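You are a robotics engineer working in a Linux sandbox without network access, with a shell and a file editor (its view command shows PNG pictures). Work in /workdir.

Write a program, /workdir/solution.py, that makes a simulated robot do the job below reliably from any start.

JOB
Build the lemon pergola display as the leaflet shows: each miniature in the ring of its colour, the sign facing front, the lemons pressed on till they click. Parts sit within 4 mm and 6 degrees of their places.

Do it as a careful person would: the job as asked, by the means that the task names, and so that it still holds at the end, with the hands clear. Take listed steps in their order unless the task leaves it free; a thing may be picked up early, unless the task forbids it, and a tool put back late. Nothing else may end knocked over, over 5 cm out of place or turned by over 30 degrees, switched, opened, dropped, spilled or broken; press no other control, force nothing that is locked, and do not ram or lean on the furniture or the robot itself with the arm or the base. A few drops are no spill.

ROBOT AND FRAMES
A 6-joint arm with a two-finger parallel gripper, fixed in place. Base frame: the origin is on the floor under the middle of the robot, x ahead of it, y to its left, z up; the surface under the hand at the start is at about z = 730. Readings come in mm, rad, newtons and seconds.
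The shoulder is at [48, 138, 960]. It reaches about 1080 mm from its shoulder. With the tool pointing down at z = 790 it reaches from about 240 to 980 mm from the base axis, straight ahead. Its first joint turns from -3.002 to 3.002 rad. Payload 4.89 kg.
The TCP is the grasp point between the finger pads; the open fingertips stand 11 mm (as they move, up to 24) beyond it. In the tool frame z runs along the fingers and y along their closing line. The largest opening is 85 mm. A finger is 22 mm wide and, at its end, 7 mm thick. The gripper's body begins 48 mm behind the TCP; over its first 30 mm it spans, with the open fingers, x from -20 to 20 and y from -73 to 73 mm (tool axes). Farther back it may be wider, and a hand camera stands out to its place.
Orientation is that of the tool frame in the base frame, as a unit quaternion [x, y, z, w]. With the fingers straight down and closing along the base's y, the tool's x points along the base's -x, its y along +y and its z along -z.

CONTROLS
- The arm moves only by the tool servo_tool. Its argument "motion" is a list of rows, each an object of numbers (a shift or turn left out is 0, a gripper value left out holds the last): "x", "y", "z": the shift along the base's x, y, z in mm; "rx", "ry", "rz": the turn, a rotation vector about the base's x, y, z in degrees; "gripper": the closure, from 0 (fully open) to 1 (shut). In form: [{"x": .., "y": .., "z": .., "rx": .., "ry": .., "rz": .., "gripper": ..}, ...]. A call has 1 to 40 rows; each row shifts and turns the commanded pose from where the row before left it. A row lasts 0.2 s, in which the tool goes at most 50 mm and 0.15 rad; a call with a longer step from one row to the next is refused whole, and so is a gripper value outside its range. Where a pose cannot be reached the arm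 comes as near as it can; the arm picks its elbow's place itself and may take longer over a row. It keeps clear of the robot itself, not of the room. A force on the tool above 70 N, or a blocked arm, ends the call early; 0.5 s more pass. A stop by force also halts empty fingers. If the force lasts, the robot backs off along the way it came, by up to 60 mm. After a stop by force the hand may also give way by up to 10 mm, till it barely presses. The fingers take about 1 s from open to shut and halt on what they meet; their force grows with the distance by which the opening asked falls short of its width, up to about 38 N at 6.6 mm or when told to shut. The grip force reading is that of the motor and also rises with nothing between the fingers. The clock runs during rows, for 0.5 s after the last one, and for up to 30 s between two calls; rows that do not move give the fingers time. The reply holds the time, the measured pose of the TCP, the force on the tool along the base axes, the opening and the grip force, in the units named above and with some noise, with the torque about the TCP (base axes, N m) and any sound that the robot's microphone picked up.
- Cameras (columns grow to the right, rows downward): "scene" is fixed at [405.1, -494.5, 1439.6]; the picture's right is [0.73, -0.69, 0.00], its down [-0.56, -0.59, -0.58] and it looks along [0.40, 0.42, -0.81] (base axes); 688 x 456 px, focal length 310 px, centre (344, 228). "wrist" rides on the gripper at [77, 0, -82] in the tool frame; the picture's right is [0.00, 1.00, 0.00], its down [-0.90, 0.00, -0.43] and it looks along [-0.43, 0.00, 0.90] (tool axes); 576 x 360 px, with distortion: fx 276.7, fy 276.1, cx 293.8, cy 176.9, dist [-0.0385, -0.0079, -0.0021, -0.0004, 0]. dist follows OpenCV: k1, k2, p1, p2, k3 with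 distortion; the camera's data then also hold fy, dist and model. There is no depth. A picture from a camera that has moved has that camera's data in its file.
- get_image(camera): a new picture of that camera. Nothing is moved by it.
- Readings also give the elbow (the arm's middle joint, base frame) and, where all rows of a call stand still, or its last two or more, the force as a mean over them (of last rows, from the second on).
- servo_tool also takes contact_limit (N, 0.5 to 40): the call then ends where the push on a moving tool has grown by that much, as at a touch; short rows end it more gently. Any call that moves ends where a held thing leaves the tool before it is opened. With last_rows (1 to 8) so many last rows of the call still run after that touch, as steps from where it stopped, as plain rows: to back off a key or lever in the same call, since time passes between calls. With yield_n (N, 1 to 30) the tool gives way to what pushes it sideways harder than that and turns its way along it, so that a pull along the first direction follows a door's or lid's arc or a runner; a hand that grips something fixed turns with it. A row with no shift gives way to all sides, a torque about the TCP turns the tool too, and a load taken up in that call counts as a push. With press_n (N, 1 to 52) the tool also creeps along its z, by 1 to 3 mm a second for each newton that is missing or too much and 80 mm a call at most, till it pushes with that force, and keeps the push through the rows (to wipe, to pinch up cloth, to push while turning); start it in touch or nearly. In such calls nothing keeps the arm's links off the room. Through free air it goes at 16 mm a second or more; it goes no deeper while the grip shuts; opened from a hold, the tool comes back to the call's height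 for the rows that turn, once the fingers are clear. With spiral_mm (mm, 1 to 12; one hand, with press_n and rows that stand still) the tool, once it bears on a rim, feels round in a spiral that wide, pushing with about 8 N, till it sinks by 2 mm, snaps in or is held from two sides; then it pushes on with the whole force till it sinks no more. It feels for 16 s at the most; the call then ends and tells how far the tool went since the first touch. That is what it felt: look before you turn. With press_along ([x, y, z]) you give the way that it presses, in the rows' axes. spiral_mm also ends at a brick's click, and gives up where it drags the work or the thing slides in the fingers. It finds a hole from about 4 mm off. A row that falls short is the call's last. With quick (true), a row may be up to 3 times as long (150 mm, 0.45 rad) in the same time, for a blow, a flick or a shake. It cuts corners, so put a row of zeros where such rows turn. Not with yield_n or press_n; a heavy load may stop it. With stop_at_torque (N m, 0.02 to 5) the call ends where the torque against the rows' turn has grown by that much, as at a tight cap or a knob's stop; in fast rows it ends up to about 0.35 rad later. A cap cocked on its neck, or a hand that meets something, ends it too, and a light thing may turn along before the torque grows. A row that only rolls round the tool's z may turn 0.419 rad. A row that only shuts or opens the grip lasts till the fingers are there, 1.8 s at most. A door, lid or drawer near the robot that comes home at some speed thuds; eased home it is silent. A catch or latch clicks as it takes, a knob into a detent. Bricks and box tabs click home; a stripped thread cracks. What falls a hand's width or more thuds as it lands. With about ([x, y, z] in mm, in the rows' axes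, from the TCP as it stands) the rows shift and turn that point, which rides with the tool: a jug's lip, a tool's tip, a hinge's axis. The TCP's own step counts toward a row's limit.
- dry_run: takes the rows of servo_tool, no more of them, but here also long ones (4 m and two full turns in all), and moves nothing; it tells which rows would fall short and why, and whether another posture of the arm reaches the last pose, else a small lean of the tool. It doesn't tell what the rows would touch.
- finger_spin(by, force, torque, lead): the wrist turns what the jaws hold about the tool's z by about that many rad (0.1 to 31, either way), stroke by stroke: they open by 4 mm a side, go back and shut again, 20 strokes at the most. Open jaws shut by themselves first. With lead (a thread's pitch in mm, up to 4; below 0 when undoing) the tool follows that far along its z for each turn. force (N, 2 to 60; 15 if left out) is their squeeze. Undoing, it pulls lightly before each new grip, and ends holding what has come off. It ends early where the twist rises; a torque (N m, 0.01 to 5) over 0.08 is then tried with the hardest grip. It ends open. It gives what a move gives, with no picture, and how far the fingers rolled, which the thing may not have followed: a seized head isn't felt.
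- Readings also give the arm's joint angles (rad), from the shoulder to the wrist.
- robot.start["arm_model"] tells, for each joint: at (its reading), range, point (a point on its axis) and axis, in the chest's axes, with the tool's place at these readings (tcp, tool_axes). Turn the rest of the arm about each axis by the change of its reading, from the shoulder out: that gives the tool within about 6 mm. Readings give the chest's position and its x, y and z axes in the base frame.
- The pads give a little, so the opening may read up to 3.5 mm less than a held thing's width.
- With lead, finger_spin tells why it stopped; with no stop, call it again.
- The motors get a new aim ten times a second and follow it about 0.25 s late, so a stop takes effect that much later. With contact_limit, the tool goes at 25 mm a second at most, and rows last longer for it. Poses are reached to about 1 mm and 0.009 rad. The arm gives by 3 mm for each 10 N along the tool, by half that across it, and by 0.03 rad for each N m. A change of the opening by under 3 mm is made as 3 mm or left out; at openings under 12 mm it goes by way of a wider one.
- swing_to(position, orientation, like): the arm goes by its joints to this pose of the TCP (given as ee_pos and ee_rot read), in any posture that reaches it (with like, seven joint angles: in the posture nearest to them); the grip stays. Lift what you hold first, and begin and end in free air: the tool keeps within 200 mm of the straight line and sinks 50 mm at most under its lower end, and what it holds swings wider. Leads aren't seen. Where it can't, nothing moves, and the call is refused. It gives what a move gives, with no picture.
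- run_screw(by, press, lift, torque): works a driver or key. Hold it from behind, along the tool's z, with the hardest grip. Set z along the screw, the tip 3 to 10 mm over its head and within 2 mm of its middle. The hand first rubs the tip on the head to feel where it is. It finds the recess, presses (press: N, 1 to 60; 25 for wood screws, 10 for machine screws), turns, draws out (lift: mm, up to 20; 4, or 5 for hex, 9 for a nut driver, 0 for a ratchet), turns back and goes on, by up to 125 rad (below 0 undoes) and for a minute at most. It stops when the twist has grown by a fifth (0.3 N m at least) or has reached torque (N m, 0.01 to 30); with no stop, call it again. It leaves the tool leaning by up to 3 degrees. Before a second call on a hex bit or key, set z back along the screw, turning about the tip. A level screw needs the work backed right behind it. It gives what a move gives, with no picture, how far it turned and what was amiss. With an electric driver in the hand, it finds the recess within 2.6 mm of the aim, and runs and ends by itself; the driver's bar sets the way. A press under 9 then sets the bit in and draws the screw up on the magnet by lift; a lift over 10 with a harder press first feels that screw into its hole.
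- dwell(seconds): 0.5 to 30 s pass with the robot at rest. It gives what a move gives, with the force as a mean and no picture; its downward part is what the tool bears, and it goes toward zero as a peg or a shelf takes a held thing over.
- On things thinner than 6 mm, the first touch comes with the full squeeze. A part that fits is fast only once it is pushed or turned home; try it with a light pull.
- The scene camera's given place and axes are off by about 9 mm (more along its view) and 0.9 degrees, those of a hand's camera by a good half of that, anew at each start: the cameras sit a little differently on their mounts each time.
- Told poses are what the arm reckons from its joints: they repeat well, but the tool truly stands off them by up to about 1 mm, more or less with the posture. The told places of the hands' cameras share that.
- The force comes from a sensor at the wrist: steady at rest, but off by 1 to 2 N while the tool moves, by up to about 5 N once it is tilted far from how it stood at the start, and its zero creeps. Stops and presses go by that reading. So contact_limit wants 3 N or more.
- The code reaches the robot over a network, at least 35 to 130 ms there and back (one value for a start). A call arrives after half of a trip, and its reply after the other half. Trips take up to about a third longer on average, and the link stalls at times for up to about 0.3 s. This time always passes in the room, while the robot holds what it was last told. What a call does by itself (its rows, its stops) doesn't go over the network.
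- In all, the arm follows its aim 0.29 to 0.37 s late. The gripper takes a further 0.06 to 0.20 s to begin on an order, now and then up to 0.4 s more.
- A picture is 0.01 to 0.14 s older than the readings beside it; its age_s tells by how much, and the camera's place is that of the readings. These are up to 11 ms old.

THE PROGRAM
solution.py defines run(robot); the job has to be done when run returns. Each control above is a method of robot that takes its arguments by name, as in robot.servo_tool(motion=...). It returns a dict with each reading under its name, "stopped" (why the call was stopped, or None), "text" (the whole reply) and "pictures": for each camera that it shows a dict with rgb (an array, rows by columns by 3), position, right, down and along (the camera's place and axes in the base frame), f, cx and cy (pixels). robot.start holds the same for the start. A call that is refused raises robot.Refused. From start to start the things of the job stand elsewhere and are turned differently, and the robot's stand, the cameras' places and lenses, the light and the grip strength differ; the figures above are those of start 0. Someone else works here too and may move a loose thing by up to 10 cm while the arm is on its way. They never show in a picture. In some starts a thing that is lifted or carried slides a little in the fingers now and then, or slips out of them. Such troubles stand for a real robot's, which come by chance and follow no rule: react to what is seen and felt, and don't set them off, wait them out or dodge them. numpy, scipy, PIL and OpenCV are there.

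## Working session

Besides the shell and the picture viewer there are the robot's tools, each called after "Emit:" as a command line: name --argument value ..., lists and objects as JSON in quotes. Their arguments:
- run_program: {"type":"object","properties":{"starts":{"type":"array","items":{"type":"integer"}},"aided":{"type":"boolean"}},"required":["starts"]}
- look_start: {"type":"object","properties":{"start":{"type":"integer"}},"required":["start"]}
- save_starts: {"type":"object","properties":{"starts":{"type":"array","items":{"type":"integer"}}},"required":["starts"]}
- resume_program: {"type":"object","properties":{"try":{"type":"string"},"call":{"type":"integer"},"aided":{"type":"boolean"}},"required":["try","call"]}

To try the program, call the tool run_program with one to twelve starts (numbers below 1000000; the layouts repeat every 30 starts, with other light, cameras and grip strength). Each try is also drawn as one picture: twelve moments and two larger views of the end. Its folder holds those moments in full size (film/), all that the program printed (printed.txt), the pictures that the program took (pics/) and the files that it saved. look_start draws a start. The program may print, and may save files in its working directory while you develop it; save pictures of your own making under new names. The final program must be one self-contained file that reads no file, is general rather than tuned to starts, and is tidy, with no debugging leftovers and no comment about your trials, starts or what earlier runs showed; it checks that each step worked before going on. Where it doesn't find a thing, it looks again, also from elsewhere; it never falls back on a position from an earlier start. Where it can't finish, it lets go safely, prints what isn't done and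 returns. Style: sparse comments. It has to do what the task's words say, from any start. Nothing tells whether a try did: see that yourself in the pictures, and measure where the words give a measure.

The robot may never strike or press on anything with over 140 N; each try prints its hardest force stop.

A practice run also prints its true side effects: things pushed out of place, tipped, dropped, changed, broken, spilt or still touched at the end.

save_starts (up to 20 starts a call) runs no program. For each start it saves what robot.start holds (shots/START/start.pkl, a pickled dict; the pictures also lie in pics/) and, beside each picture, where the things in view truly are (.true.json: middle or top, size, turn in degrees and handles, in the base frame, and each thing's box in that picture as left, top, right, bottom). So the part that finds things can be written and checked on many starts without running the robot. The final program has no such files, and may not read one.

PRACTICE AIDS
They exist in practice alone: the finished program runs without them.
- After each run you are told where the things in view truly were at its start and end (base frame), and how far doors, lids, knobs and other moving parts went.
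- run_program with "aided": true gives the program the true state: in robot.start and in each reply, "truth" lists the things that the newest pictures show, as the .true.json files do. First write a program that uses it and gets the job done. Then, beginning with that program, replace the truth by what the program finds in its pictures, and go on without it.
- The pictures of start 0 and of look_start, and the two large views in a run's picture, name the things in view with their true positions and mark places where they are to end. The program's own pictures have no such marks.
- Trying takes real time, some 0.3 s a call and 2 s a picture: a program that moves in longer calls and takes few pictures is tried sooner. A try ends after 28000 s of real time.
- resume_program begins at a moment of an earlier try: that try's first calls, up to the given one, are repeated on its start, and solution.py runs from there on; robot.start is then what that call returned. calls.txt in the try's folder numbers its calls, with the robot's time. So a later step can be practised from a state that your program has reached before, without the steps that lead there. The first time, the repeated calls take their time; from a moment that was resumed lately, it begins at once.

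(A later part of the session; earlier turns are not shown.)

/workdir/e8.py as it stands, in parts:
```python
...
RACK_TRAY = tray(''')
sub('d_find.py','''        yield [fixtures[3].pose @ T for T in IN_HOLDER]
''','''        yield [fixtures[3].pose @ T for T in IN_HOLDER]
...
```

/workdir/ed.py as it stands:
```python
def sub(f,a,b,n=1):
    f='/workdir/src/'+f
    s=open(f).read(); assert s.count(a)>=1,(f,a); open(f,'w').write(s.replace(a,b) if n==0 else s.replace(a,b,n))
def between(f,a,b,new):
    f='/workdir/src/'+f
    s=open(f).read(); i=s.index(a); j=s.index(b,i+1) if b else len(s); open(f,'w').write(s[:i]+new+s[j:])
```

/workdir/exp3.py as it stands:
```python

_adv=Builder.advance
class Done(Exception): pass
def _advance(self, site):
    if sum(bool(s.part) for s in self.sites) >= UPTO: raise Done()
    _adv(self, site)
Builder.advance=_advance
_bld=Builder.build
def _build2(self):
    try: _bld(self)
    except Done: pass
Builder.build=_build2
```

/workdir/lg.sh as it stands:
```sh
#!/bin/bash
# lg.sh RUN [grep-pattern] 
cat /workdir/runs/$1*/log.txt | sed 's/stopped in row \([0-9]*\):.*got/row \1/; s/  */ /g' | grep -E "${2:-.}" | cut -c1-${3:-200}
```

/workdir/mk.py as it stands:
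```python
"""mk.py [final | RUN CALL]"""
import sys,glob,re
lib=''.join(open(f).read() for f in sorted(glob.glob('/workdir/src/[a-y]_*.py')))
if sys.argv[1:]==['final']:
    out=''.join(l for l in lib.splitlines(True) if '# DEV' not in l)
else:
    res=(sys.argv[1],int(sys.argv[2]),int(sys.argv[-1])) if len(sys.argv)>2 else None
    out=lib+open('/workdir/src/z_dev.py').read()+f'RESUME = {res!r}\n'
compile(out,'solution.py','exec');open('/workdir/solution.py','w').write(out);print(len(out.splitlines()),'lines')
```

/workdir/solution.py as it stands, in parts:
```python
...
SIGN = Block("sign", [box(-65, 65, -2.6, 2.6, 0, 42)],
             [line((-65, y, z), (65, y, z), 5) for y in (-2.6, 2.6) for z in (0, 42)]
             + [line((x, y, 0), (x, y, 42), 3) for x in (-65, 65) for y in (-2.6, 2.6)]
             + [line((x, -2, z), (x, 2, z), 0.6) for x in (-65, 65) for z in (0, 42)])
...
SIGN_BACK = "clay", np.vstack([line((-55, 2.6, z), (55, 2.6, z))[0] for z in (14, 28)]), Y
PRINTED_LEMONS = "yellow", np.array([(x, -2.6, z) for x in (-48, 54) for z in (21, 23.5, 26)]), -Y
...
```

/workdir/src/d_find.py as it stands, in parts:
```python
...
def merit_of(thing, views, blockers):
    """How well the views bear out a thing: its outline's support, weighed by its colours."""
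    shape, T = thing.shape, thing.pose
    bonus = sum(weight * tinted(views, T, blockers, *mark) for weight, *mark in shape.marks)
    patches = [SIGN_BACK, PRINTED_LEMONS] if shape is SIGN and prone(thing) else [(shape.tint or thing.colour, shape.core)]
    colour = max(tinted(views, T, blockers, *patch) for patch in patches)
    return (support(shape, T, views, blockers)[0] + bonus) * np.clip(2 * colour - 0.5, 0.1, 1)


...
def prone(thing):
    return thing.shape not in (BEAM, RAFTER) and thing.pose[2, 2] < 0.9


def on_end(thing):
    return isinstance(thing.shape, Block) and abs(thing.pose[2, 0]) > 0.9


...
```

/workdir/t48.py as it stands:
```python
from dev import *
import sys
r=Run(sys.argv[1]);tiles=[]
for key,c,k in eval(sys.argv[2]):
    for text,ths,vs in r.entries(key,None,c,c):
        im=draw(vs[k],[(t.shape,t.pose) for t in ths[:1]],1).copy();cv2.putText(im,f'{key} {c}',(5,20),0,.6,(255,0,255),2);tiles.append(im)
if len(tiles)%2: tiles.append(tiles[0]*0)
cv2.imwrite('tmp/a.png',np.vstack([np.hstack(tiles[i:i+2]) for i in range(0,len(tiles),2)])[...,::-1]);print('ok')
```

Emit:
resume_program --try "062_start12" --call 275

```text
start 12: the program ran to its end; ended at 641 s after 30 calls; force stops 0; side effects: none; picture: runs/063_start12/film.png
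truly, at the start (base frame, mm): tiled pergola plinth middle [542.0, -155.0, 744.0], turned -80.0 degrees; chestnut post middle [718.0, 267.0, 831.0], turned -93.0 degrees; chestnut post middle [714.0, 199.0, 831.0], turned -93.0 degrees; chestnut post middle [711.0, 131.0, 831.0], turned -93.0 degrees; chestnut post middle [707.0, 64.0, 831.0], turned -93.0 degrees; notched beam middle [739.0, -466.0, 754.0], turned -91.0 degrees; notched beam middle [691.0, -465.0, 754.0], turned -91.0 degrees; pergola rafter middle [551.0, -348.0, 754.0], turned -91.0 degrees; pergola rafter middle [554.0, -665.0, 738.0], turned 71.0 degrees; pergola rafter middle [642.0, -517.0, 746.0], turned -179.0 degrees; pergola rafter middle [502.0, -501.0, 752.0], turned -81.0 degrees; lemon display miniature middle [615.0, 114.0, 789.0], turned -80.0 degrees; melon display miniature middle [624.0, 284.0, 789.0], turned -113.0 degrees; pistachio display miniature middle [611.0, 57.0, 789.0], turned -69.0 degrees; aniseed display miniature middle [618.0, 171.0, 789.0], turned -91.0 degrees; berry display miniature middle [621.0, 228.0, 789.0], turned -102.0 degrees
truly, at the end (base frame, mm): tiled pergola plinth middle [542.0, -155.0, 744.0], turned -80.0 degrees; chestnut post middle [718.0, 267.0, 831.0], turned -93.0 degrees; chestnut post middle [714.0, 199.0, 831.0], turned -93.0 degrees; chestnut post middle [711.0, 131.0, 831.0], turned -93.0 degrees; chestnut post middle [707.0, 64.0, 831.0], turned -93.0 degrees; notched beam middle [739.0, -466.0, 754.0], turned -91.0 degrees; notched beam middle [691.0, -465.0, 754.0], turned -91.0 degrees; pergola rafter middle [551.0, -348.0, 754.0], turned -91.0 degrees; pergola rafter middle [554.0, -665.0, 738.0], turned 71.0 degrees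; pergola rafter middle [643.0, -518.0, 746.0], turned -178.0 degrees; pergola rafter middle [504.0, 371.0, 738.0], turned -60.0 degrees; lemon display miniature middle [533.0, -69.0, 801.0], turned -99.0 degrees; melon display miniature middle [540.0, -111.0, 801.0], turned -179.0 degrees; pistachio display miniature middle [547.0, -154.0, 801.0], turned -104.0 degrees; aniseed display miniature middle [555.0, -196.0, 801.0], turned -141.0 degrees; berry display miniature middle [562.0, -239.0, 801.0], turned -152.0 degrees
Not placed: 4 x post, 2 x beam, 4 x rafter, 4 x lemon; a part would not stay in its place.
calls 305 cpu 11
```

```bash
cd /workdir && ./lg.sh 063 . 320 | grep -v "in hand 0\.\|track\|creep" | head -70
```

```text
 277 579.8 --- checkpoint 5 cpu 0.42
 281 587.0 inspect sign [492.0 -162.7 811.5] [10.0 1.9 -0.9] tilt 90.34 merit 0.84
 281 587.0 plan 18.29 tilts 45.91 45.00 open 12 [-69.5 0.0 46.1]
 284 600.7 hover [-0.2 -0.0 0.2] merit 0.06
 286 606.1 shut 5.70 [-1.2 -1.1 -0.1] [-1.4 -0.0 -0.2]
 291 612.9 in hand 0 [-0.0 -0.0 0.0] [0.0 0.0 -0.0] merit 0.61
 298 627.4 led in -1.00 None [-0.5 -1.0 0.0] [0.0 -0.0 0.1]
 299 629.1 lowered high -0.12 [-0.6 -0.1] [-0.5 -0.4 1.4] [0.1 -0.1 0.1]
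 304 638.6 measure sign [-1.3 0.3 -0.7] 0.53 merit 0.88
 304 638.6 --- checkpoint 6 cpu 10.55
```

```bash
cd /workdir && python3 - <<'E'
from ed import *
sub('d_find.py','''    patches = [SIGN_BACK, PRINTED_LEMONS] if shape is SIGN and prone(thing) else [(shape.tint or thing.colour, shape.core)]
''','''    patches = [(shape.tint or thing.colour, shape.core)]
    if shape is SIGN and prone(thing):
        patches = [SIGN_BACK, PRINTED_LEMONS] + patches * int(on_end(thing))
''')
E
python3 mk.py && cat exp6.py exp3.py >> solution.py && echo "P_DROP=0;UPTO=6;MAX_TROUBLES=6" >> solution.py
```

```text
2385 lines
```

Emit:
run_program --starts '[2,5,9,14,19,24]' --aided true

```text
start 2: the program ran to its end; ended at 686 s after 393 calls; force stops 0; side effects: none; picture: runs/064_start2/film.png
truly, at the start (base frame, mm): tiled pergola plinth middle [692.0, -116.0, 744.0], turned -89.0 degrees; chestnut post middle [820.0, 324.0, 831.0], turned -90.0 degrees; chestnut post middle [820.0, 256.0, 831.0], turned -90.0 degrees; chestnut post middle [820.0, 188.0, 831.0], turned -90.0 degrees; chestnut post middle [820.0, 120.0, 831.0], turned -90.0 degrees; notched beam middle [901.0, -457.0, 744.0], turned -117.0 degrees; notched beam middle [803.0, -415.0, 754.0], turned -90.0 degrees; pergola rafter middle [662.0, -299.0, 754.0], turned -90.0 degrees; pergola rafter middle [662.0, -349.0, 754.0], turned -90.0 degrees; pergola rafter middle [662.0, -399.0, 754.0], turned -90.0 degrees; pergola rafter middle [661.0, -449.0, 754.0], turned -90.0 degrees; lemon display miniature middle [725.0, 165.0, 789.0], turned -77.0 degrees; melon display miniature middle [725.0, 336.0, 789.0], turned -110.0 degrees; pistachio display miniature middle [725.0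, 108.0, 789.0], turned -66.0 degrees; aniseed display miniature middle [738.0, 222.0, 789.0], turned -157.0 degrees; berry display miniature middle [725.0, 279.0, 789.0], turned -99.0 degrees
truly, at the end (base frame, mm): tiled pergola plinth middle [692.0, -116.0, 744.0], turned -89.0 degrees; chestnut post middle [820.0, 324.0, 831.0], turned -90.0 degrees; chestnut post middle [820.0, 256.0, 831.0], turned -90.0 degrees; chestnut post middle [820.0, 188.0, 831.0], turned -90.0 degrees; chestnut post middle [820.0, 120.0, 831.0], turned -90.0 degrees; notched beam middle [901.0, -457.0, 744.0], turned -117.0 degrees; notched beam middle [803.0, -415.0, 754.0], turned -90.0 degrees; pergola rafter middle [662.0, -299.0, 754.0], turned -90.0 degrees; pergola rafter middle [662.0, -349.0, 754.0], turned -90.0 degrees; pergola rafter middle [661.0, -401.0, 754.0], turned -98.0 degrees; pergola rafter middle [665.0, -444.0, 754.0], turned -119.0 degrees; lemon display miniature middle [696.0, -30.0, 801.0], turned -91.0 degrees; melon display miniature middle [696.0, -73.0, 801.0], turned 176.0 degrees; pistachio display miniature middle [697.0, -116.0, 801.0], turned -133.0 degrees; aniseed display miniature middle [699.0, -159.0, 801.0], turned 144.0 degrees; berry display miniature middle [700.0, -203.0, 801.0], turned -162.0 degrees
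Not placed: 4 x post, 2 x beam, 4 x rafter, 4 x lemon; the arm was stopped on its way (DROP).
calls 393 cpu 129

start 5: the program ran to its end; ended at 599 s after 275 calls; force stops 0; side effects: none; picture: runs/064_start5/film.png
truly, at the start (base frame, mm): tiled pergola plinth middle [622.0, 49.0, 744.0], turned -109.0 degrees; chestnut post middle [763.0, 470.0, 831.0], turned -91.0 degrees; chestnut post middle [762.0, 402.0, 831.0], turned -91.0 degrees; chestnut post middle [761.0, 334.0, 831.0], turned -91.0 degrees; chestnut post middle [760.0, 266.0, 831.0], turned -91.0 degrees; notched beam middle [838.0, -307.0, 744.0], turned 57.0 degrees; notched beam middle [739.0, -271.0, 754.0], turned -92.0 degrees; pergola rafter middle [601.0, -150.0, 754.0], turned -92.0 degrees; pergola rafter middle [599.0, -200.0, 754.0], turned -92.0 degrees; pergola rafter middle [583.0, -292.0, 754.0], turned 99.0 degrees; pergola rafter middle [713.0, -248.0, 746.0], turned -3.0 degrees; lemon display miniature middle [666.0, 313.0, 789.0], turned -78.0 degrees; melon display miniature middle [668.0, 484.0, 789.0], turned -111.0 degrees; pistachio display miniature middle [665.0, 256.0, 789.0], turned -67.0 degrees; aniseed display miniature middle [666.0, 370.0, 789.0], turned -89.0 degrees; berry display miniature middle [667.0, 427.0, 789.0], turned -100.0 degrees
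truly, at the end (base frame, mm): tiled pergola plinth middle [622.0, 49.0, 744.0], turned -109.0 degrees; chestnut post middle [763.0, 470.0, 831.0], turned -91.0 degrees; chestnut post middle [762.0, 402.0, 831.0], turned -91.0 degrees; chestnut post middle [761.0, 334.0, 831.0], turned -91.0 degrees; chestnut post middle [760.0, 266.0, 831.0], turned -91.0 degrees; notched beam middle [838.0, -307.0, 744.0], turned 57.0 degrees; notched beam middle [739.0, -271.0, 754.0], turned -92.0 degrees; pergola rafter middle [601.0, -150.0, 754.0], turned -92.0 degrees; pergola rafter middle [599.0, -200.0, 754.0], turned -92.0 degrees; pergola rafter middle [583.0, -293.0, 754.0], turned 99.0 degrees; pergola rafter middle [715.0, -248.0, 746.0], turned -1.0 degrees; lemon display miniature middle [655.0, 129.0, 801.0], turned -97.0 degrees; melon display miniature middle [641.0, 87.0, 801.0], turned -114.0 degrees; pistachio display miniature middle [626.0, 48.0, 801.0], turned -146.0 degrees; aniseed display miniature middle [612.0, 7.0, 801.0], turned -169.0 degrees; berry display miniature middle [599.0, -34.0, 801.0], turned 167.0 degrees
Not placed: 4 x post, 2 x beam, 4 x rafter, 4 x lemon; the arm was stopped on its way (DROP).
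calls 275 cpu 153

start 9: the program ran to its end; ended at 863 s after 462 calls; force stops 0; side effects: none; picture: runs/064_start9/film.png
truly, at the start (base frame, mm): tiled pergola plinth middle [683.0, -33.0, 744.0], turned -13.0 degrees; chestnut post middle [809.0, 371.0, 831.0], turned -89.0 degrees; chestnut post middle [810.0, 303.0, 831.0], turned -89.0 degrees; chestnut post middle [811.0, 235.0, 831.0], turned -89.0 degrees; chestnut post middle [812.0, 167.0, 831.0], turned -89.0 degrees; notched beam middle [898.0, -309.0, 738.0], turned 89.0 degrees; notched beam middle [795.0, -379.0, 754.0], turned -93.0 degrees; pergola rafter middle [658.0, -257.0, 754.0], turned -93.0 degrees; pergola rafter middle [623.0, -301.0, 754.0], turned -96.0 degrees; pergola rafter middle [653.0, -357.0, 754.0], turned -93.0 degrees; pergola rafter middle [651.0, -407.0, 754.0], turned -93.0 degrees; lemon display miniature middle [716.0, 210.0, 789.0], turned -76.0 degrees; melon display miniature middle [713.0, 381.0, 789.0], turned -109.0 degrees; pistachio display miniature middle [717.0, 153.0, 789.0], turned -65.0 degrees; aniseed display miniature middle [715.0, 267.0, 789.0], turned -87.0 degrees; berry display miniature middle [714.0, 324.0, 789.0], turned -98.0 degrees
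truly, at the end (base frame, mm): tiled pergola plinth middle [676.0, -69.0, 744.0], turned 7.0 degrees; chestnut post middle [809.0, 371.0, 831.0], turned -89.0 degrees; chestnut post middle [810.0, 303.0, 831.0], turned -89.0 degrees; chestnut post middle [811.0, 235.0, 831.0], turned -89.0 degrees; chestnut post middle [812.0, 167.0, 831.0], turned -89.0 degrees; notched beam middle [898.0, -309.0, 738.0], turned 89.0 degrees; notched beam middle [795.0, -380.0, 754.0], turned -92.0 degrees; pergola rafter middle [657.0, -259.0, 754.0], turned -92.0 degrees; pergola rafter middle [623.0, -302.0, 754.0], turned -96.0 degrees; pergola rafter middle [653.0, -359.0, 754.0], turned -92.0 degrees; pergola rafter middle [677.0, 197.0, 746.0], turned -89.0 degrees; lemon display miniature middle [590.0, -78.0, 802.0], turned -84.0 degrees; melon display miniature middle [621.0, -6.0, 773.0], turned -169.0 degrees; pistachio display miniature middle [662.0, 1.0, 773.0], turned 14.0 degrees; aniseed display miniature middle [727.0, 15.0, 773.0], turned 7.0 degrees; berry display miniature middle [767.0, 19.0, 773.0], turned 8.0 degrees
Not placed: 1 x sign, 4 x post, 2 x beam, 4 x rafter, 4 x lemon; the plinth is not to be seen.
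calls 462 cpu 216

start 14: the program ran to its end; ended at 810 s after 365 calls; force stops 0; side effects: none; picture: runs/064_start14/film.png
truly, at the start (base frame, mm): tiled pergola plinth middle [710.0, -137.0, 744.0], turned -16.0 degrees; chestnut post middle [798.0, 321.0, 831.0], turned -90.0 degrees; chestnut post middle [798.0, 253.0, 831.0], turned -90.0 degrees; chestnut post middle [798.0, 185.0, 831.0], turned -90.0 degrees; chestnut post middle [798.0, 117.0, 831.0], turned -90.0 degrees; notched beam middle [945.0, -445.0, 738.0], turned 120.0 degrees; notched beam middle [790.0, -411.0, 754.0], turned -90.0 degrees; pergola rafter middle [648.0, -296.0, 754.0], turned -90.0 degrees; pergola rafter middle [648.0, -346.0, 754.0], turned -90.0 degrees; pergola rafter middle [671.0, -408.0, 754.0], turned 93.0 degrees; pergola rafter middle [648.0, -446.0, 754.0], turned -90.0 degrees; lemon display miniature middle [703.0, 162.0, 789.0], turned -77.0 degrees; melon display miniature middle [695.0, 343.0, 789.0], turned -124.0 degrees; pistachio display miniature middle [684.0, 111.0, 789.0], turned -158.0 degrees; aniseed display miniature middle [703.0, 219.0, 789.0], turned -88.0 degrees; berry display miniature middle [703.0, 276.0, 789.0], turned -99.0 degrees
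truly, at the end (base frame, mm): tiled pergola plinth middle [711.0, -138.0, 744.0], turned -15.0 degrees; chestnut post middle [798.0, 321.0, 831.0], turned -90.0 degrees; chestnut post middle [798.0, 253.0, 831.0], turned -90.0 degrees; chestnut post middle [798.0, 185.0, 831.0], turned -90.0 degrees; chestnut post middle [798.0, 117.0, 831.0], turned -90.0 degrees; notched beam middle [945.0, -445.0, 738.0], turned 120.0 degrees; notched beam middle [790.0, -412.0, 754.0], turned -90.0 degrees; pergola rafter middle [648.0, -297.0, 754.0], turned -90.0 degrees; pergola rafter middle [648.0, -347.0, 754.0], turned -90.0 degrees; pergola rafter middle [671.0, -409.0, 754.0], turned 93.0 degrees; pergola rafter middle [648.0, -447.0, 754.0], turned -90.0 degrees; lemon display miniature middle [629.0, -111.0, 801.0], turned -92.0 degrees; melon display miniature middle [671.0, -122.0, 801.0], turned -168.0 degrees; pistachio display miniature middle [712.0, -132.0, 801.0], turned 172.0 degrees; aniseed display miniature middle [754.0, -143.0, 801.0], turned -116.0 degrees; berry display miniature middle [795.0, -155.0, 801.0], turned -128.0 degrees
Not placed: 4 x post, 2 x beam, 4 x rafter, 4 x lemon; the sign can't be taken.
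calls 365 cpu 204

start 19: the program ran to its end; ended at 467 s after 237 calls; force stops 0; side effects: none; picture: runs/064_start19/film.png
truly, at the start (base frame, mm): tiled pergola plinth middle [714.0, -173.0, 744.0], turned -167.0 degrees; chestnut post middle [798.0, 271.0, 831.0], turned -90.0 degrees; chestnut post middle [798.0, 203.0, 831.0], turned -90.0 degrees; chestnut post middle [798.0, 135.0, 831.0], turned -90.0 degrees; chestnut post middle [798.0, 67.0, 831.0], turned -90.0 degrees; notched beam middle [847.0, -483.0, 754.0], turned -91.0 degrees; notched beam middle [799.0, -482.0, 754.0], turned -91.0 degrees; pergola rafter middle [659.0, -364.0, 754.0], turned -91.0 degrees; pergola rafter middle [618.0, -410.0, 753.0], turned -98.0 degrees; pergola rafter middle [690.0, -453.0, 754.0], turned 85.0 degrees; pergola rafter middle [656.0, -514.0, 754.0], turned -91.0 degrees; lemon display miniature middle [703.0, 112.0, 789.0], turned -77.0 degrees; melon display miniature middle [703.0, 283.0, 789.0], turned -110.0 degrees; pistachio display miniature middle [703.0, 55.0, 789.0], turned -66.0 degrees; aniseed display miniature middle [703.0, 169.0, 789.0], turned -88.0 degrees; berry display miniature middle [721.0, 226.0, 789.0], turned 107.0 degrees
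truly, at the end (base frame, mm): tiled pergola plinth middle [715.0, -173.0, 744.0], turned -167.0 degrees; chestnut post middle [798.0, 271.0, 831.0], turned -90.0 degrees; chestnut post middle [798.0, 203.0, 831.0], turned -90.0 degrees; chestnut post middle [798.0, 135.0, 831.0], turned -90.0 degrees; chestnut post middle [798.0, 67.0, 831.0], turned -90.0 degrees; notched beam middle [847.0, -483.0, 754.0], turned -91.0 degrees; notched beam middle [799.0, -482.0, 754.0], turned -91.0 degrees; pergola rafter middle [659.0, -364.0, 754.0], turned -91.0 degrees; pergola rafter middle [618.0, -410.0, 753.0], turned -98.0 degrees; pergola rafter middle [690.0, -453.0, 754.0], turned 86.0 degrees; pergola rafter middle [656.0, -514.0, 754.0], turned -91.0 degrees; lemon display miniature middle [800.0, -159.0, 801.0], turned -109.0 degrees; melon display miniature middle [757.0, -168.0, 801.0], turned -142.0 degrees; pistachio display miniature middle [715.0, -177.0, 801.0], turned -67.0 degrees; aniseed display miniature middle [673.0, -187.0, 801.0], turned -104.0 degrees; berry display miniature middle [631.0, -197.0, 801.0], turned 90.0 degrees
Not placed: 4 x post, 2 x beam, 4 x rafter, 4 x lemon; the arm was stopped on its way (DROP).
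calls 237 cpu 119

start 24: the program ran to its end; ended at 494 s after 266 calls; force stops 0; side effects: none; picture: runs/064_start24/film.png
truly, at the start (base frame, mm): tiled pergola plinth middle [688.0, -157.0, 744.0], turned 169.0 degrees; chestnut post middle [806.0, 258.0, 831.0], turned -95.0 degrees; chestnut post middle [800.0, 190.0, 831.0], turned -95.0 degrees; chestnut post middle [795.0, 122.0, 831.0], turned -95.0 degrees; chestnut post middle [789.0, 54.0, 831.0], turned -95.0 degrees; notched beam middle [847.0, -452.0, 754.0], turned -84.0 degrees; notched beam middle [799.0, -458.0, 754.0], turned -84.0 degrees; pergola rafter middle [646.0, -358.0, 754.0], turned -84.0 degrees; pergola rafter middle [617.0, -658.0, 738.0], turned -118.0 degrees; pergola rafter middle [657.0, -458.0, 754.0], turned -84.0 degrees; pergola rafter middle [629.0, -547.0, 746.0], turned 88.0 degrees; lemon display miniature middle [707.0, 118.0, 789.0], turned 96.0 degrees; melon display miniature middle [701.0, 288.0, 789.0], turned -169.0 degrees; pistachio display miniature middle [693.0, 50.0, 789.0], turned -71.0 degrees; aniseed display miniature middle [703.0, 164.0, 789.0], turned -93.0 degrees; berry display miniature middle [696.0, 208.0, 789.0], turned -3.0 degrees
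truly, at the end (base frame, mm): tiled pergola plinth middle [688.0, -157.0, 744.0], turned 169.0 degrees; chestnut post middle [806.0, 258.0, 831.0], turned -95.0 degrees; chestnut post middle [800.0, 190.0, 831.0], turned -95.0 degrees; chestnut post middle [795.0, 122.0, 831.0], turned -95.0 degrees; chestnut post middle [789.0, 54.0, 831.0], turned -95.0 degrees; notched beam middle [847.0, -454.0, 754.0], turned -83.0 degrees; notched beam middle [799.0, -459.0, 754.0], turned -83.0 degrees; pergola rafter middle [645.0, -362.0, 754.0], turned -83.0 degrees; pergola rafter middle [616.0, -659.0, 738.0], turned -118.0 degrees; pergola rafter middle [656.0, -461.0, 754.0], turned -83.0 degrees; pergola rafter middle [630.0, -551.0, 746.0], turned 88.0 degrees; lemon display miniature middle [772.0, -179.0, 801.0], turned 115.0 degrees; melon display miniature middle [730.0, -169.0, 801.0], turned 150.0 degrees; pistachio display miniature middle [687.0, -162.0, 801.0], turned -97.0 degrees; aniseed display miniature middle [644.0, -154.0, 801.0], turned -178.0 degrees; berry display miniature middle [602.0, -145.0, 801.0], turned -29.0 degrees
Not placed: 4 x post, 2 x beam, 4 x rafter, 4 x lemon; the sign is not where it was.
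calls 266 cpu 94
```

```bash
cd /workdir; for s in 2 5 9 14 19 24; do echo == $s; cat runs/064_start$s/log.txt | sed -n '/DROP/,$p' | sed 's/  */ /g' | grep -E "TROUBLE|inspect|stage|slide|slot|spiral|plan|measure|CRASH" | cut -c1-170 | head -24; done
```

```text
== 2
 204 348.8 TROUBLE the arm was stopped on its way (DROP)
 232 410.0 inspect sign [616.9 -406.8 763.8] [-0.2 0.1 -0.0] tilt 89.85 merit 0.74
 232 410.0 stage sign 7.32 tilts 29.94 60.00 open 56 [11.3 22.7 21.0] to [609.5 -118.0 824.1]
 248 447.5 slot touch -0.10 [-0.2 -0.7 9.4] [1.0 0.9 0.5]
 249 465.6 spiral [4.2 -0.5 -1.1] [2.5 6.3 9.0] []
 257 483.1 inspect sign [632.2 -125.9 805.8] [1.1 -1.3 -6.6] tilt 89.97 merit 0.55
 257 483.1 plan 17.35 tilts 29.97 60.00 open 19 [73.4 0.0 47.0]
 392 683.4 measure sign [0.5 -0.2 -0.6] 0.58 merit 0.79
== 5
 168 311.4 TROUBLE the arm was stopped on its way (DROP)
 196 372.5 inspect sign [594.6 -348.3 748.3] [-0.9 0.3 0.6] tilt 65.41 merit 0.66
 196 372.5 slide sign 9.05 [50.0 -2.0 0.0]
 209 415.2 inspect sign [643.0 -347.7 747.7] [-1.5 2.7 -0.5] tilt 67.61 merit 0.71
 209 415.2 stage sign 4.51 tilts 0.03 0.00 open 56 [45.0 20.2 21.0] to [649.9 444.4 761.0]
 230 484.8 inspect sign [628.7 405.8 740.4] [2.0 0.3 -1.2] tilt 89.94 merit 0.73
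 230 484.8 stage sign 7.59 tilts 30.17 60.00 open 56 [-11.3 22.7 21.0] to [543.7 76.3 824.9]
 246 525.0 slot touch 1.10 [-0.4 -0.3 0.3] [2.8 -0.8 1.3]
 253 543.8 inspect sign [573.3 65.7 813.4] [8.4 -3.2 -0.6] tilt 89.88 merit 0.51
 253 543.8 plan 17.62 tilts 30.91 60.00 open 19 [73.4 0.0 47.0]
 274 596.0 measure sign [-0.3 0.4 -1.4] 1.65 merit 0.85
== 9
 215 397.7 TROUBLE the arm was stopped on its way (DROP)
 243 460.1 inspect sign [650.4 -431.4 747.3] [0.9 1.8 -9.5] tilt 72.08 merit 0.66
 247 472.4 inspect rafter [651.7 -394.0 753.9] [-0.2 0.2 -0.5] tilt 0.31 merit 0.80
 247 472.4 stage rafter 5.02 tilts 7.30 0.00 open 24 [-12.0 0.0 25.2] to [663.9 196.4 771.0]
 267 522.0 inspect sign [649.9 -431.3 747.1] [0.5 -0.2 0.3] tilt 72.41 merit 0.62
 267 522.0 slide sign 4.36 [-49.9 2.8 0.0]
 280 559.5 inspect sign [601.6 -429.6 746.8] [1.5 -1.2 -0.3] tilt 89.76 merit 0.68
 280 559.5 stage sign 8.51 tilts 22.76 60.00 open 56 [-36.3 22.7 21.0] to [663.1 -113.7 849.7]
 294 594.7 slot touch -1.10 [0.2 0.1 8.6] [-0.8 -0.2 -0.3]
 295 612.0 spiral [-0.6 5.8 7.4] [-6.1 0.9 6.7] []
 296 614.3 TROUBLE the sign does not go in
 336 687.2 inspect sign [602.6 -430.9 746.8] [-0.5 -0.0 -0.1] tilt 90.12 merit 0.73
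 336 687.2 stage sign 8.72 tilts 22.87 60.00 open 56 [-36.3 22.7 21.0] to [663.3 -113.4 849.4]
 351 727.9 slot touch -0.70 [0.5 0.2 -0.4] [-1.0 -1.5 -0.7]
 358 744.8 inspect sign [667.9 -94.4 812.8] [-0.2 -2.6 -0.5] tilt 90.04 merit 0.88
 358 744.8 plan 16.56 tilts 30.55 60.00 open 19 [-73.4 0.0 44.5]
 365 767.6 STOP stopped in row 13: the held thing left the tool; the commanded pose is now the measured one [3.4 -2.2 0.9] [25.4 -4.4 0.2] [stopped in row 13: the held th
 365 767.6 TROUBLE the arm was stopped on its way (stopped in row 13: the held thing left the tool; the commanded pose is now the measured one)
 389 791.8 TROUBLE the plinth is not to be seen
 413 815.4 TROUBLE the plinth is not to be seen
 437 839.0 TROUBLE the plinth is not to be seen
 461 860.9 TROUBLE the plinth is not to be seen
== 14
 208 412.6 TROUBLE the sign did not come away
 236 478.4 inspect sign [648.3 -499.4 740.6] [0.4 -10.8 -2.3] tilt 57.51 merit 0.81
 236 478.4 slide sign 22 None
 236 478.4 TROUBLE the sign can't be taken
 264 537.3 inspect sign [646.4 -487.4 746.0] [-0.7 1.4 0.6] tilt 71.06 merit 0.75
 264 537.3 slide sign 5.72 [50.0 -0.4 0.0]
 276 580.3 inspect sign [692.1 -487.1 745.6] [-4.3 0.7 -0.4] tilt 71.10 merit 0.77
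 276 580.3 stage sign 16.41 tilts 14.91 15.00 open 56 [57.9 22.3 21.0] to [836.7 6.6 754.5]
 295 647.1 inspect sign [778.9 6.8 731.4] [0.0 0.1 -0.8] tilt 88.82 merit 0.86
 295 647.1 stage sign 7.50 tilts 29.76 60.00 open 56 [-11.3 22.7 21.0] to [687.6 -216.8 824.0]
 309 680.9 slot touch -2.30 [0.3 0.9 8.4] [-0.1 -0.6 -1.8]
 310 684.3 STOP stopped in row 5: it sank and bears again, or is held from two sides; the commanded pose is now the measured one [-0.6 -0.5 -0.9] [0.1 -0.8 -9.1] [the too
 310 684.3 spiral [-0.1 0.6 -0.7] [-0.6 -0.5 -0.9] [stopped in row 5: it sank and bears again, or is held from two sides; the commanded pose is now the measured one]
 317 697.2 inspect sign [692.3 -197.6 811.6] [-1.0 -2.6 -0.5] tilt 90.33 merit 0.97
 317 697.2 stage sign 7.37 tilts 15.23 15.00 open 19 [23.9 0.0 35.0] to [680.2 -191.2 836.6]
 333 740.0 slot touch -0.80 [-0.3 -0.1 0.4] [-0.7 -0.4 -1.1]
 340 752.1 inspect sign [691.2 -195.3 812.6] [-3.0 -0.8 -0.4] tilt 89.84 merit 0.81
 340 752.1 plan 21.84 tilts 74.84 15.00 open 12 [58.4 0.0 58.5]
 364 805.9 measure sign [-1.1 0.2 -0.8] 0.48 merit 0.85
== 19
 187 360.9 TROUBLE the arm was stopped on its way (DROP)
 215 420.2 inspect sign [652.1 -432.1 765.9] [-0.1 0.5 -1.3] tilt 0.62 merit 0.90
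 215 420.2 plan 6.47 tilts 0.62 0.00 open 19 [-12.0 -0.0 59.3]
 236 463.2 measure sign [-0.7 0.9 -0.9] 2.32 merit 0.99
== 24
 182 347.0 TROUBLE the arm was stopped on its way (DROP)
 210 388.4 inspect sign [663.3 -585.1 759.8] [2.1 -9.0 -5.5] tilt 8.17 merit 0.93
 210 388.4 plan 4.96 tilts 8.17 0.00 open 19 [0.0 -0.0 59.3]
 213 397.5 TROUBLE the sign is not where it was
 241 440.5 inspect sign [661.3 -581.2 763.0] [-1.0 -1.6 -1.9] tilt 7.72 merit 0.88
 241 440.5 plan 5.25 tilts 7.72 0.00 open 19 [45.0 -0.0 56.8]
 265 489.9 measure sign [0.4 0.3 -0.8] 1.63 merit 0.94
```

```bash
cd /workdir && awk '$1>=351 && $1<=366' runs/064_start9/log.txt | cut -c1-420; awk '$1>=257' runs/064_start2/log.txt | grep -v "creep\|track\|in hand" | cut -c1-140 | head -40; python3 t48.py 064_start9 "[('inspect',358,0),('inspect',358,1),('hover',361,0)]"
```

```text
 351  727.9 slot touch -0.70 [0.5 0.2 -0.4] [-1.0 -1.5 -0.7]
 352  730.4 upright [0.0 -0.6 0.3] [-0.5 -1.5 -0.7] None
 354  733.8 --- checkpoint 5 cpu 203.16
 358  744.8 inspect sign [667.9 -94.4 812.8] [-0.2 -2.6 -0.5] tilt 90.04 merit 0.88
 358  744.8 plan 16.56 tilts 30.55 60.00 open 19 [-73.4 0.0 44.5]
 361  757.1 hover [0.1 0.1 0.1] merit 0.06
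 363  762.0 shut 6.80 [3.7 0.4 1.3] [-0.1 1.2 -0.6]
 365  767.6 STOP stopped in row 13: the held thing left the tool; the commanded pose is now the measured one [3.4 -2.2 0.9] [25.4 -4.4 0.2] [stopped in row 13: the held thing left the tool; the commanded pose is now the measured one]
 365  767.6 TROUBLE the arm was stopped on its way (stopped in row 13: the held thing left the tool; the commanded pose is now the measured one)
 257  483.1 inspect sign [632.2 -125.9 805.8] [1.1 -1.3 -6.6] tilt 89.97 merit 0.55
 257  483.1 plan 17.35 tilts 29.97 60.00 open 19 [73.4 0.0 47.0]
 260  500.6 hover [-0.0 0.0 0.1] merit 0.69
 262  505.6 shut 4.80 [0.1 -1.1 -1.2] [0.1 0.2 0.0]
 273  521.8 led in 1.00 stopped in row 14: the force on the tool changed by as much as was asked; the commanded pose now lies on the row's l
 274  522.8 lowered high 19.15 [0.1 3.2] [0.5 0.3 -1.7] [0.1 -0.1 0.0]
 283  532.3 levelled -0.26
 290  542.5 led in 1.00 stopped in row 16: the force on the tool changed by as much as was asked; the commanded pose now lies on the row's l
 291  543.4 lowered high 18.76 [-0.1 3.3] [1.4 -0.1 -2.1] [0.2 -0.1 0.1]
 300  553.0 levelled -0.10
 304  560.9 led in 1.00 stopped in row 16: the force on the tool changed by as much as was asked; the commanded pose now lies on the row's l
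 305  561.9 lowered high 18.75 [-0.1 3.2] [0.0 -0.8 -1.9] [0.2 -0.1 0.0]
 314  571.4 levelled -0.02
 321  583.8 led in 1.00 stopped in row 26: the force on the tool changed by as much as was asked; the commanded pose now lies on the row's l
 322  585.4 lowered high 9.98 [0.2 3.8] [0.2 -0.1 -2.4] [0.2 -0.1 0.0]
 331  594.9 levelled 1.03
 335  602.9 led in 1.00 stopped in row 16: the force on the tool changed by as much as was asked; the commanded pose now lies on the row's l
 336  603.9 lowered high 18.89 [0.4 3.3] [1.4 0.0 -2.0] [0.2 -0.1 0.1]
 345  613.4 levelled 0.39
 352  624.3 led in 1.00 stopped in row 20: the force on the tool changed by as much as was asked; the commanded pose now lies on the row's l
 353  625.4 lowered high 18.84 [1.6 3.4] [-0.9 -0.7 -1.8] [0.1 -0.1 -0.0]
 362  635.1 levelled -0.29
 369  646.4 led in 1.00 stopped in row 20: the force on the tool changed by as much as was asked; the commanded pose now lies on the row's l
 370  647.5 lowered high 18.97 [0.9 4.1] [-0.2 -0.6 -1.4] [0.0 -0.1 0.1]
 379  657.0 levelled 0.21
 386  671.1 led in 1.00 None [-0.1 3.1 -0.8] [0.2 -0.1 0.1]
 387  672.7 lowered high 0.22 [-0.2 0.9] [-0.9 2.3 -0.7] [0.2 -0.1 0.0]
 392  683.4 measure sign [0.5 -0.2 -0.6] 0.58 merit 0.79
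 392  683.4 --- checkpoint 6 cpu 128.80
ok
```

View /workdir/tmp/a.png

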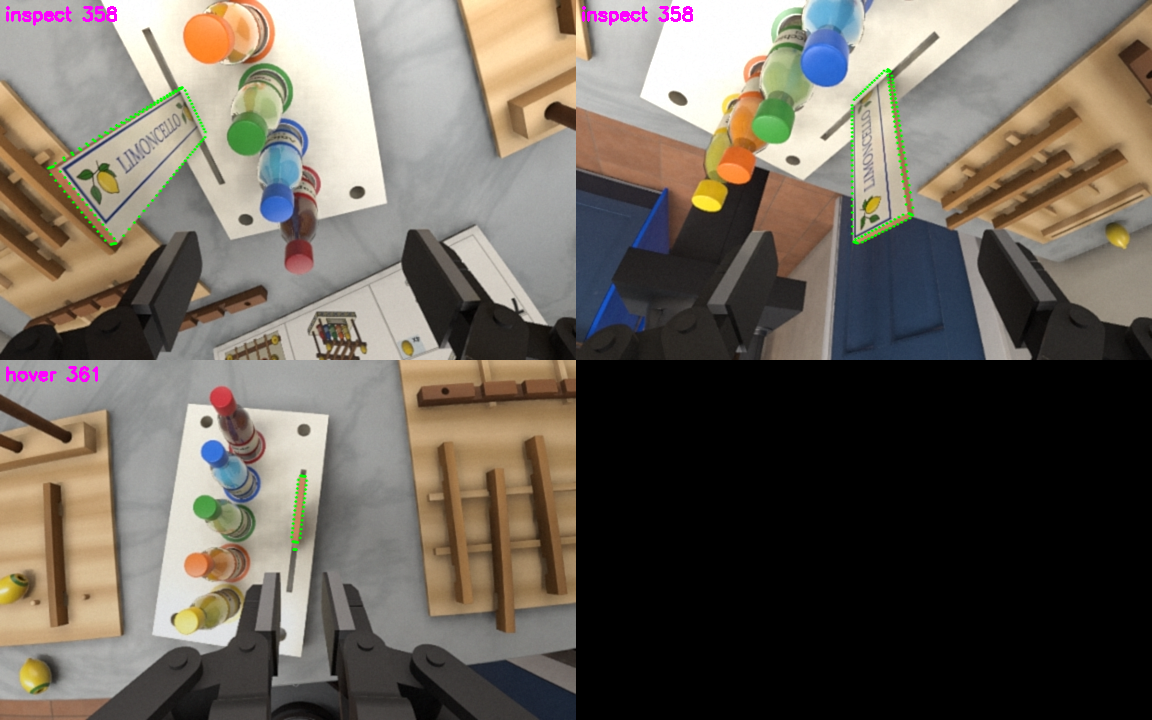

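```bash
cd /workdir && ls runs/064_start9/film; sed -n 362,367p runs/064_start9/calls.txt
```

```text
00_0s.png
01_25s.png
02_77s.png
03_122s.png
04_154s.png
05_202s.png
06_251s.png
07_316s.png
08_398s.png
09_577s.png
10_720s.png
11_863s.png
362 760.7 s servo_tool
363 762.0 s servo_tool
364 764.3 s servo_tool
365 767.6 s servo_tool
366 771.4 s servo_tool
367 771.5 s get_image
```

View /workdir/runs/064_start9/film.png

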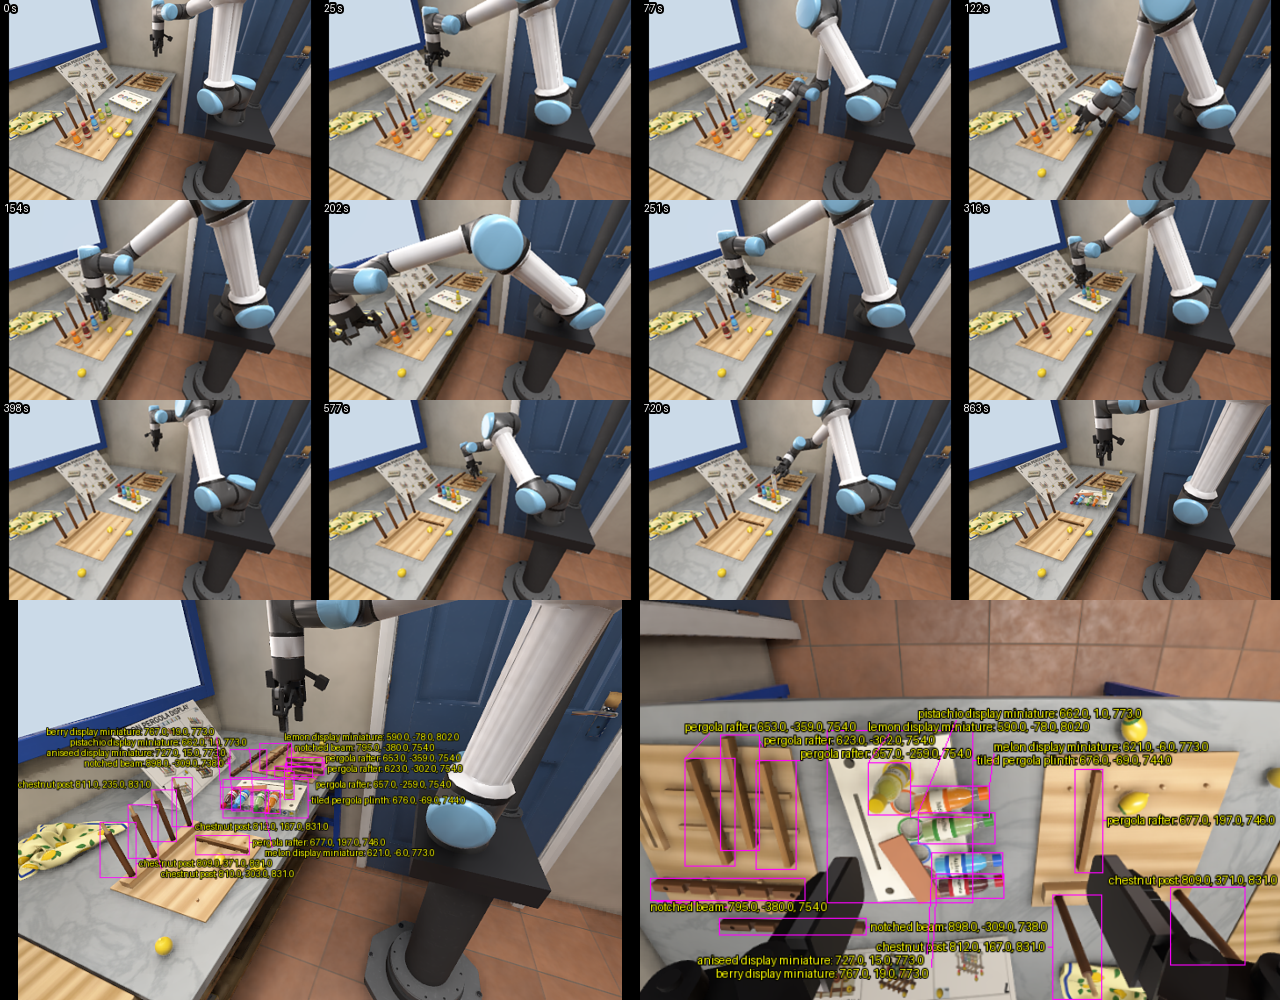

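```bash
cd /workdir && cat > solution.py <<'E'
import cv2
def run(robot):
    r=robot.dwell(seconds=0.5);print(r['force'],r['wrist_torque'],r['gripper_width'])
    a=robot.get_image(camera='wrist')['pictures']['wrist']['rgb']
    b=robot.get_image(camera='scene')['pictures']['scene']['rgb']
    cv2.imwrite('/workdir/tmp/a.png',cv2.hconcat([cv2.resize(a,(730,456)),b])[...,::-1]);cv2.imwrite('both.png',cv2.hconcat([cv2.resize(a,(730,456)),b])[...,::-1])
E
```

```text
(no output)
```

Emit:
resume_program --try "064_start9" --call 364

```text
start 9: the program ran to its end; ended at 766 s after 3 calls; force stops 0; side effects: pg sign is still touched; picture: runs/065_start9/film.png
truly, at the start (base frame, mm): tiled pergola plinth middle [683.0, -33.0, 744.0], turned -13.0 degrees; chestnut post middle [809.0, 371.0, 831.0], turned -89.0 degrees; chestnut post middle [810.0, 303.0, 831.0], turned -89.0 degrees; chestnut post middle [811.0, 235.0, 831.0], turned -89.0 degrees; chestnut post middle [812.0, 167.0, 831.0], turned -89.0 degrees; notched beam middle [898.0, -309.0, 738.0], turned 89.0 degrees; notched beam middle [795.0, -379.0, 754.0], turned -93.0 degrees; pergola rafter middle [658.0, -257.0, 754.0], turned -93.0 degrees; pergola rafter middle [623.0, -301.0, 754.0], turned -96.0 degrees; pergola rafter middle [653.0, -357.0, 754.0], turned -93.0 degrees; pergola rafter middle [651.0, -407.0, 754.0], turned -93.0 degrees; lemon display miniature middle [716.0, 210.0, 789.0], turned -76.0 degrees; melon display miniature middle [713.0, 381.0, 789.0], turned -109.0 degrees; pistachio display miniature middle [717.0, 153.0, 789.0], turned -65.0 degrees; aniseed display miniature middle [715.0, 267.0, 789.0], turned -87.0 degrees; berry display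 miniature middle [714.0, 324.0, 789.0], turned -98.0 degrees
truly, at the end (base frame, mm): tiled pergola plinth middle [675.0, -56.0, 766.0], turned -6.0 degrees; chestnut post middle [809.0, 371.0, 831.0], turned -89.0 degrees; chestnut post middle [810.0, 303.0, 831.0], turned -89.0 degrees; chestnut post middle [811.0, 235.0, 831.0], turned -89.0 degrees; chestnut post middle [812.0, 167.0, 831.0], turned -89.0 degrees; notched beam middle [898.0, -309.0, 738.0], turned 89.0 degrees; notched beam middle [795.0, -380.0, 754.0], turned -92.0 degrees; pergola rafter middle [657.0, -259.0, 754.0], turned -92.0 degrees; pergola rafter middle [623.0, -302.0, 754.0], turned -96.0 degrees; pergola rafter middle [653.0, -359.0, 754.0], turned -92.0 degrees; pergola rafter middle [677.0, 197.0, 746.0], turned -89.0 degrees; lemon display miniature middle [592.0, -26.0, 819.0], turned -98.0 degrees; melon display miniature middle [633.0, -31.0, 819.0], turned -146.0 degrees; pistachio display miniature middle [676.0, -36.0, 819.0], turned -78.0 degrees; aniseed display miniature middle [718.0, -40.0, 819.0], turned -111.0 degrees; berry display miniature middle [762.0, -45.0, 819.0], turned -120.0 degrees
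[2.6, -0.2, -21.5] [-0.18, 0.67, 0.29] 7.3
```

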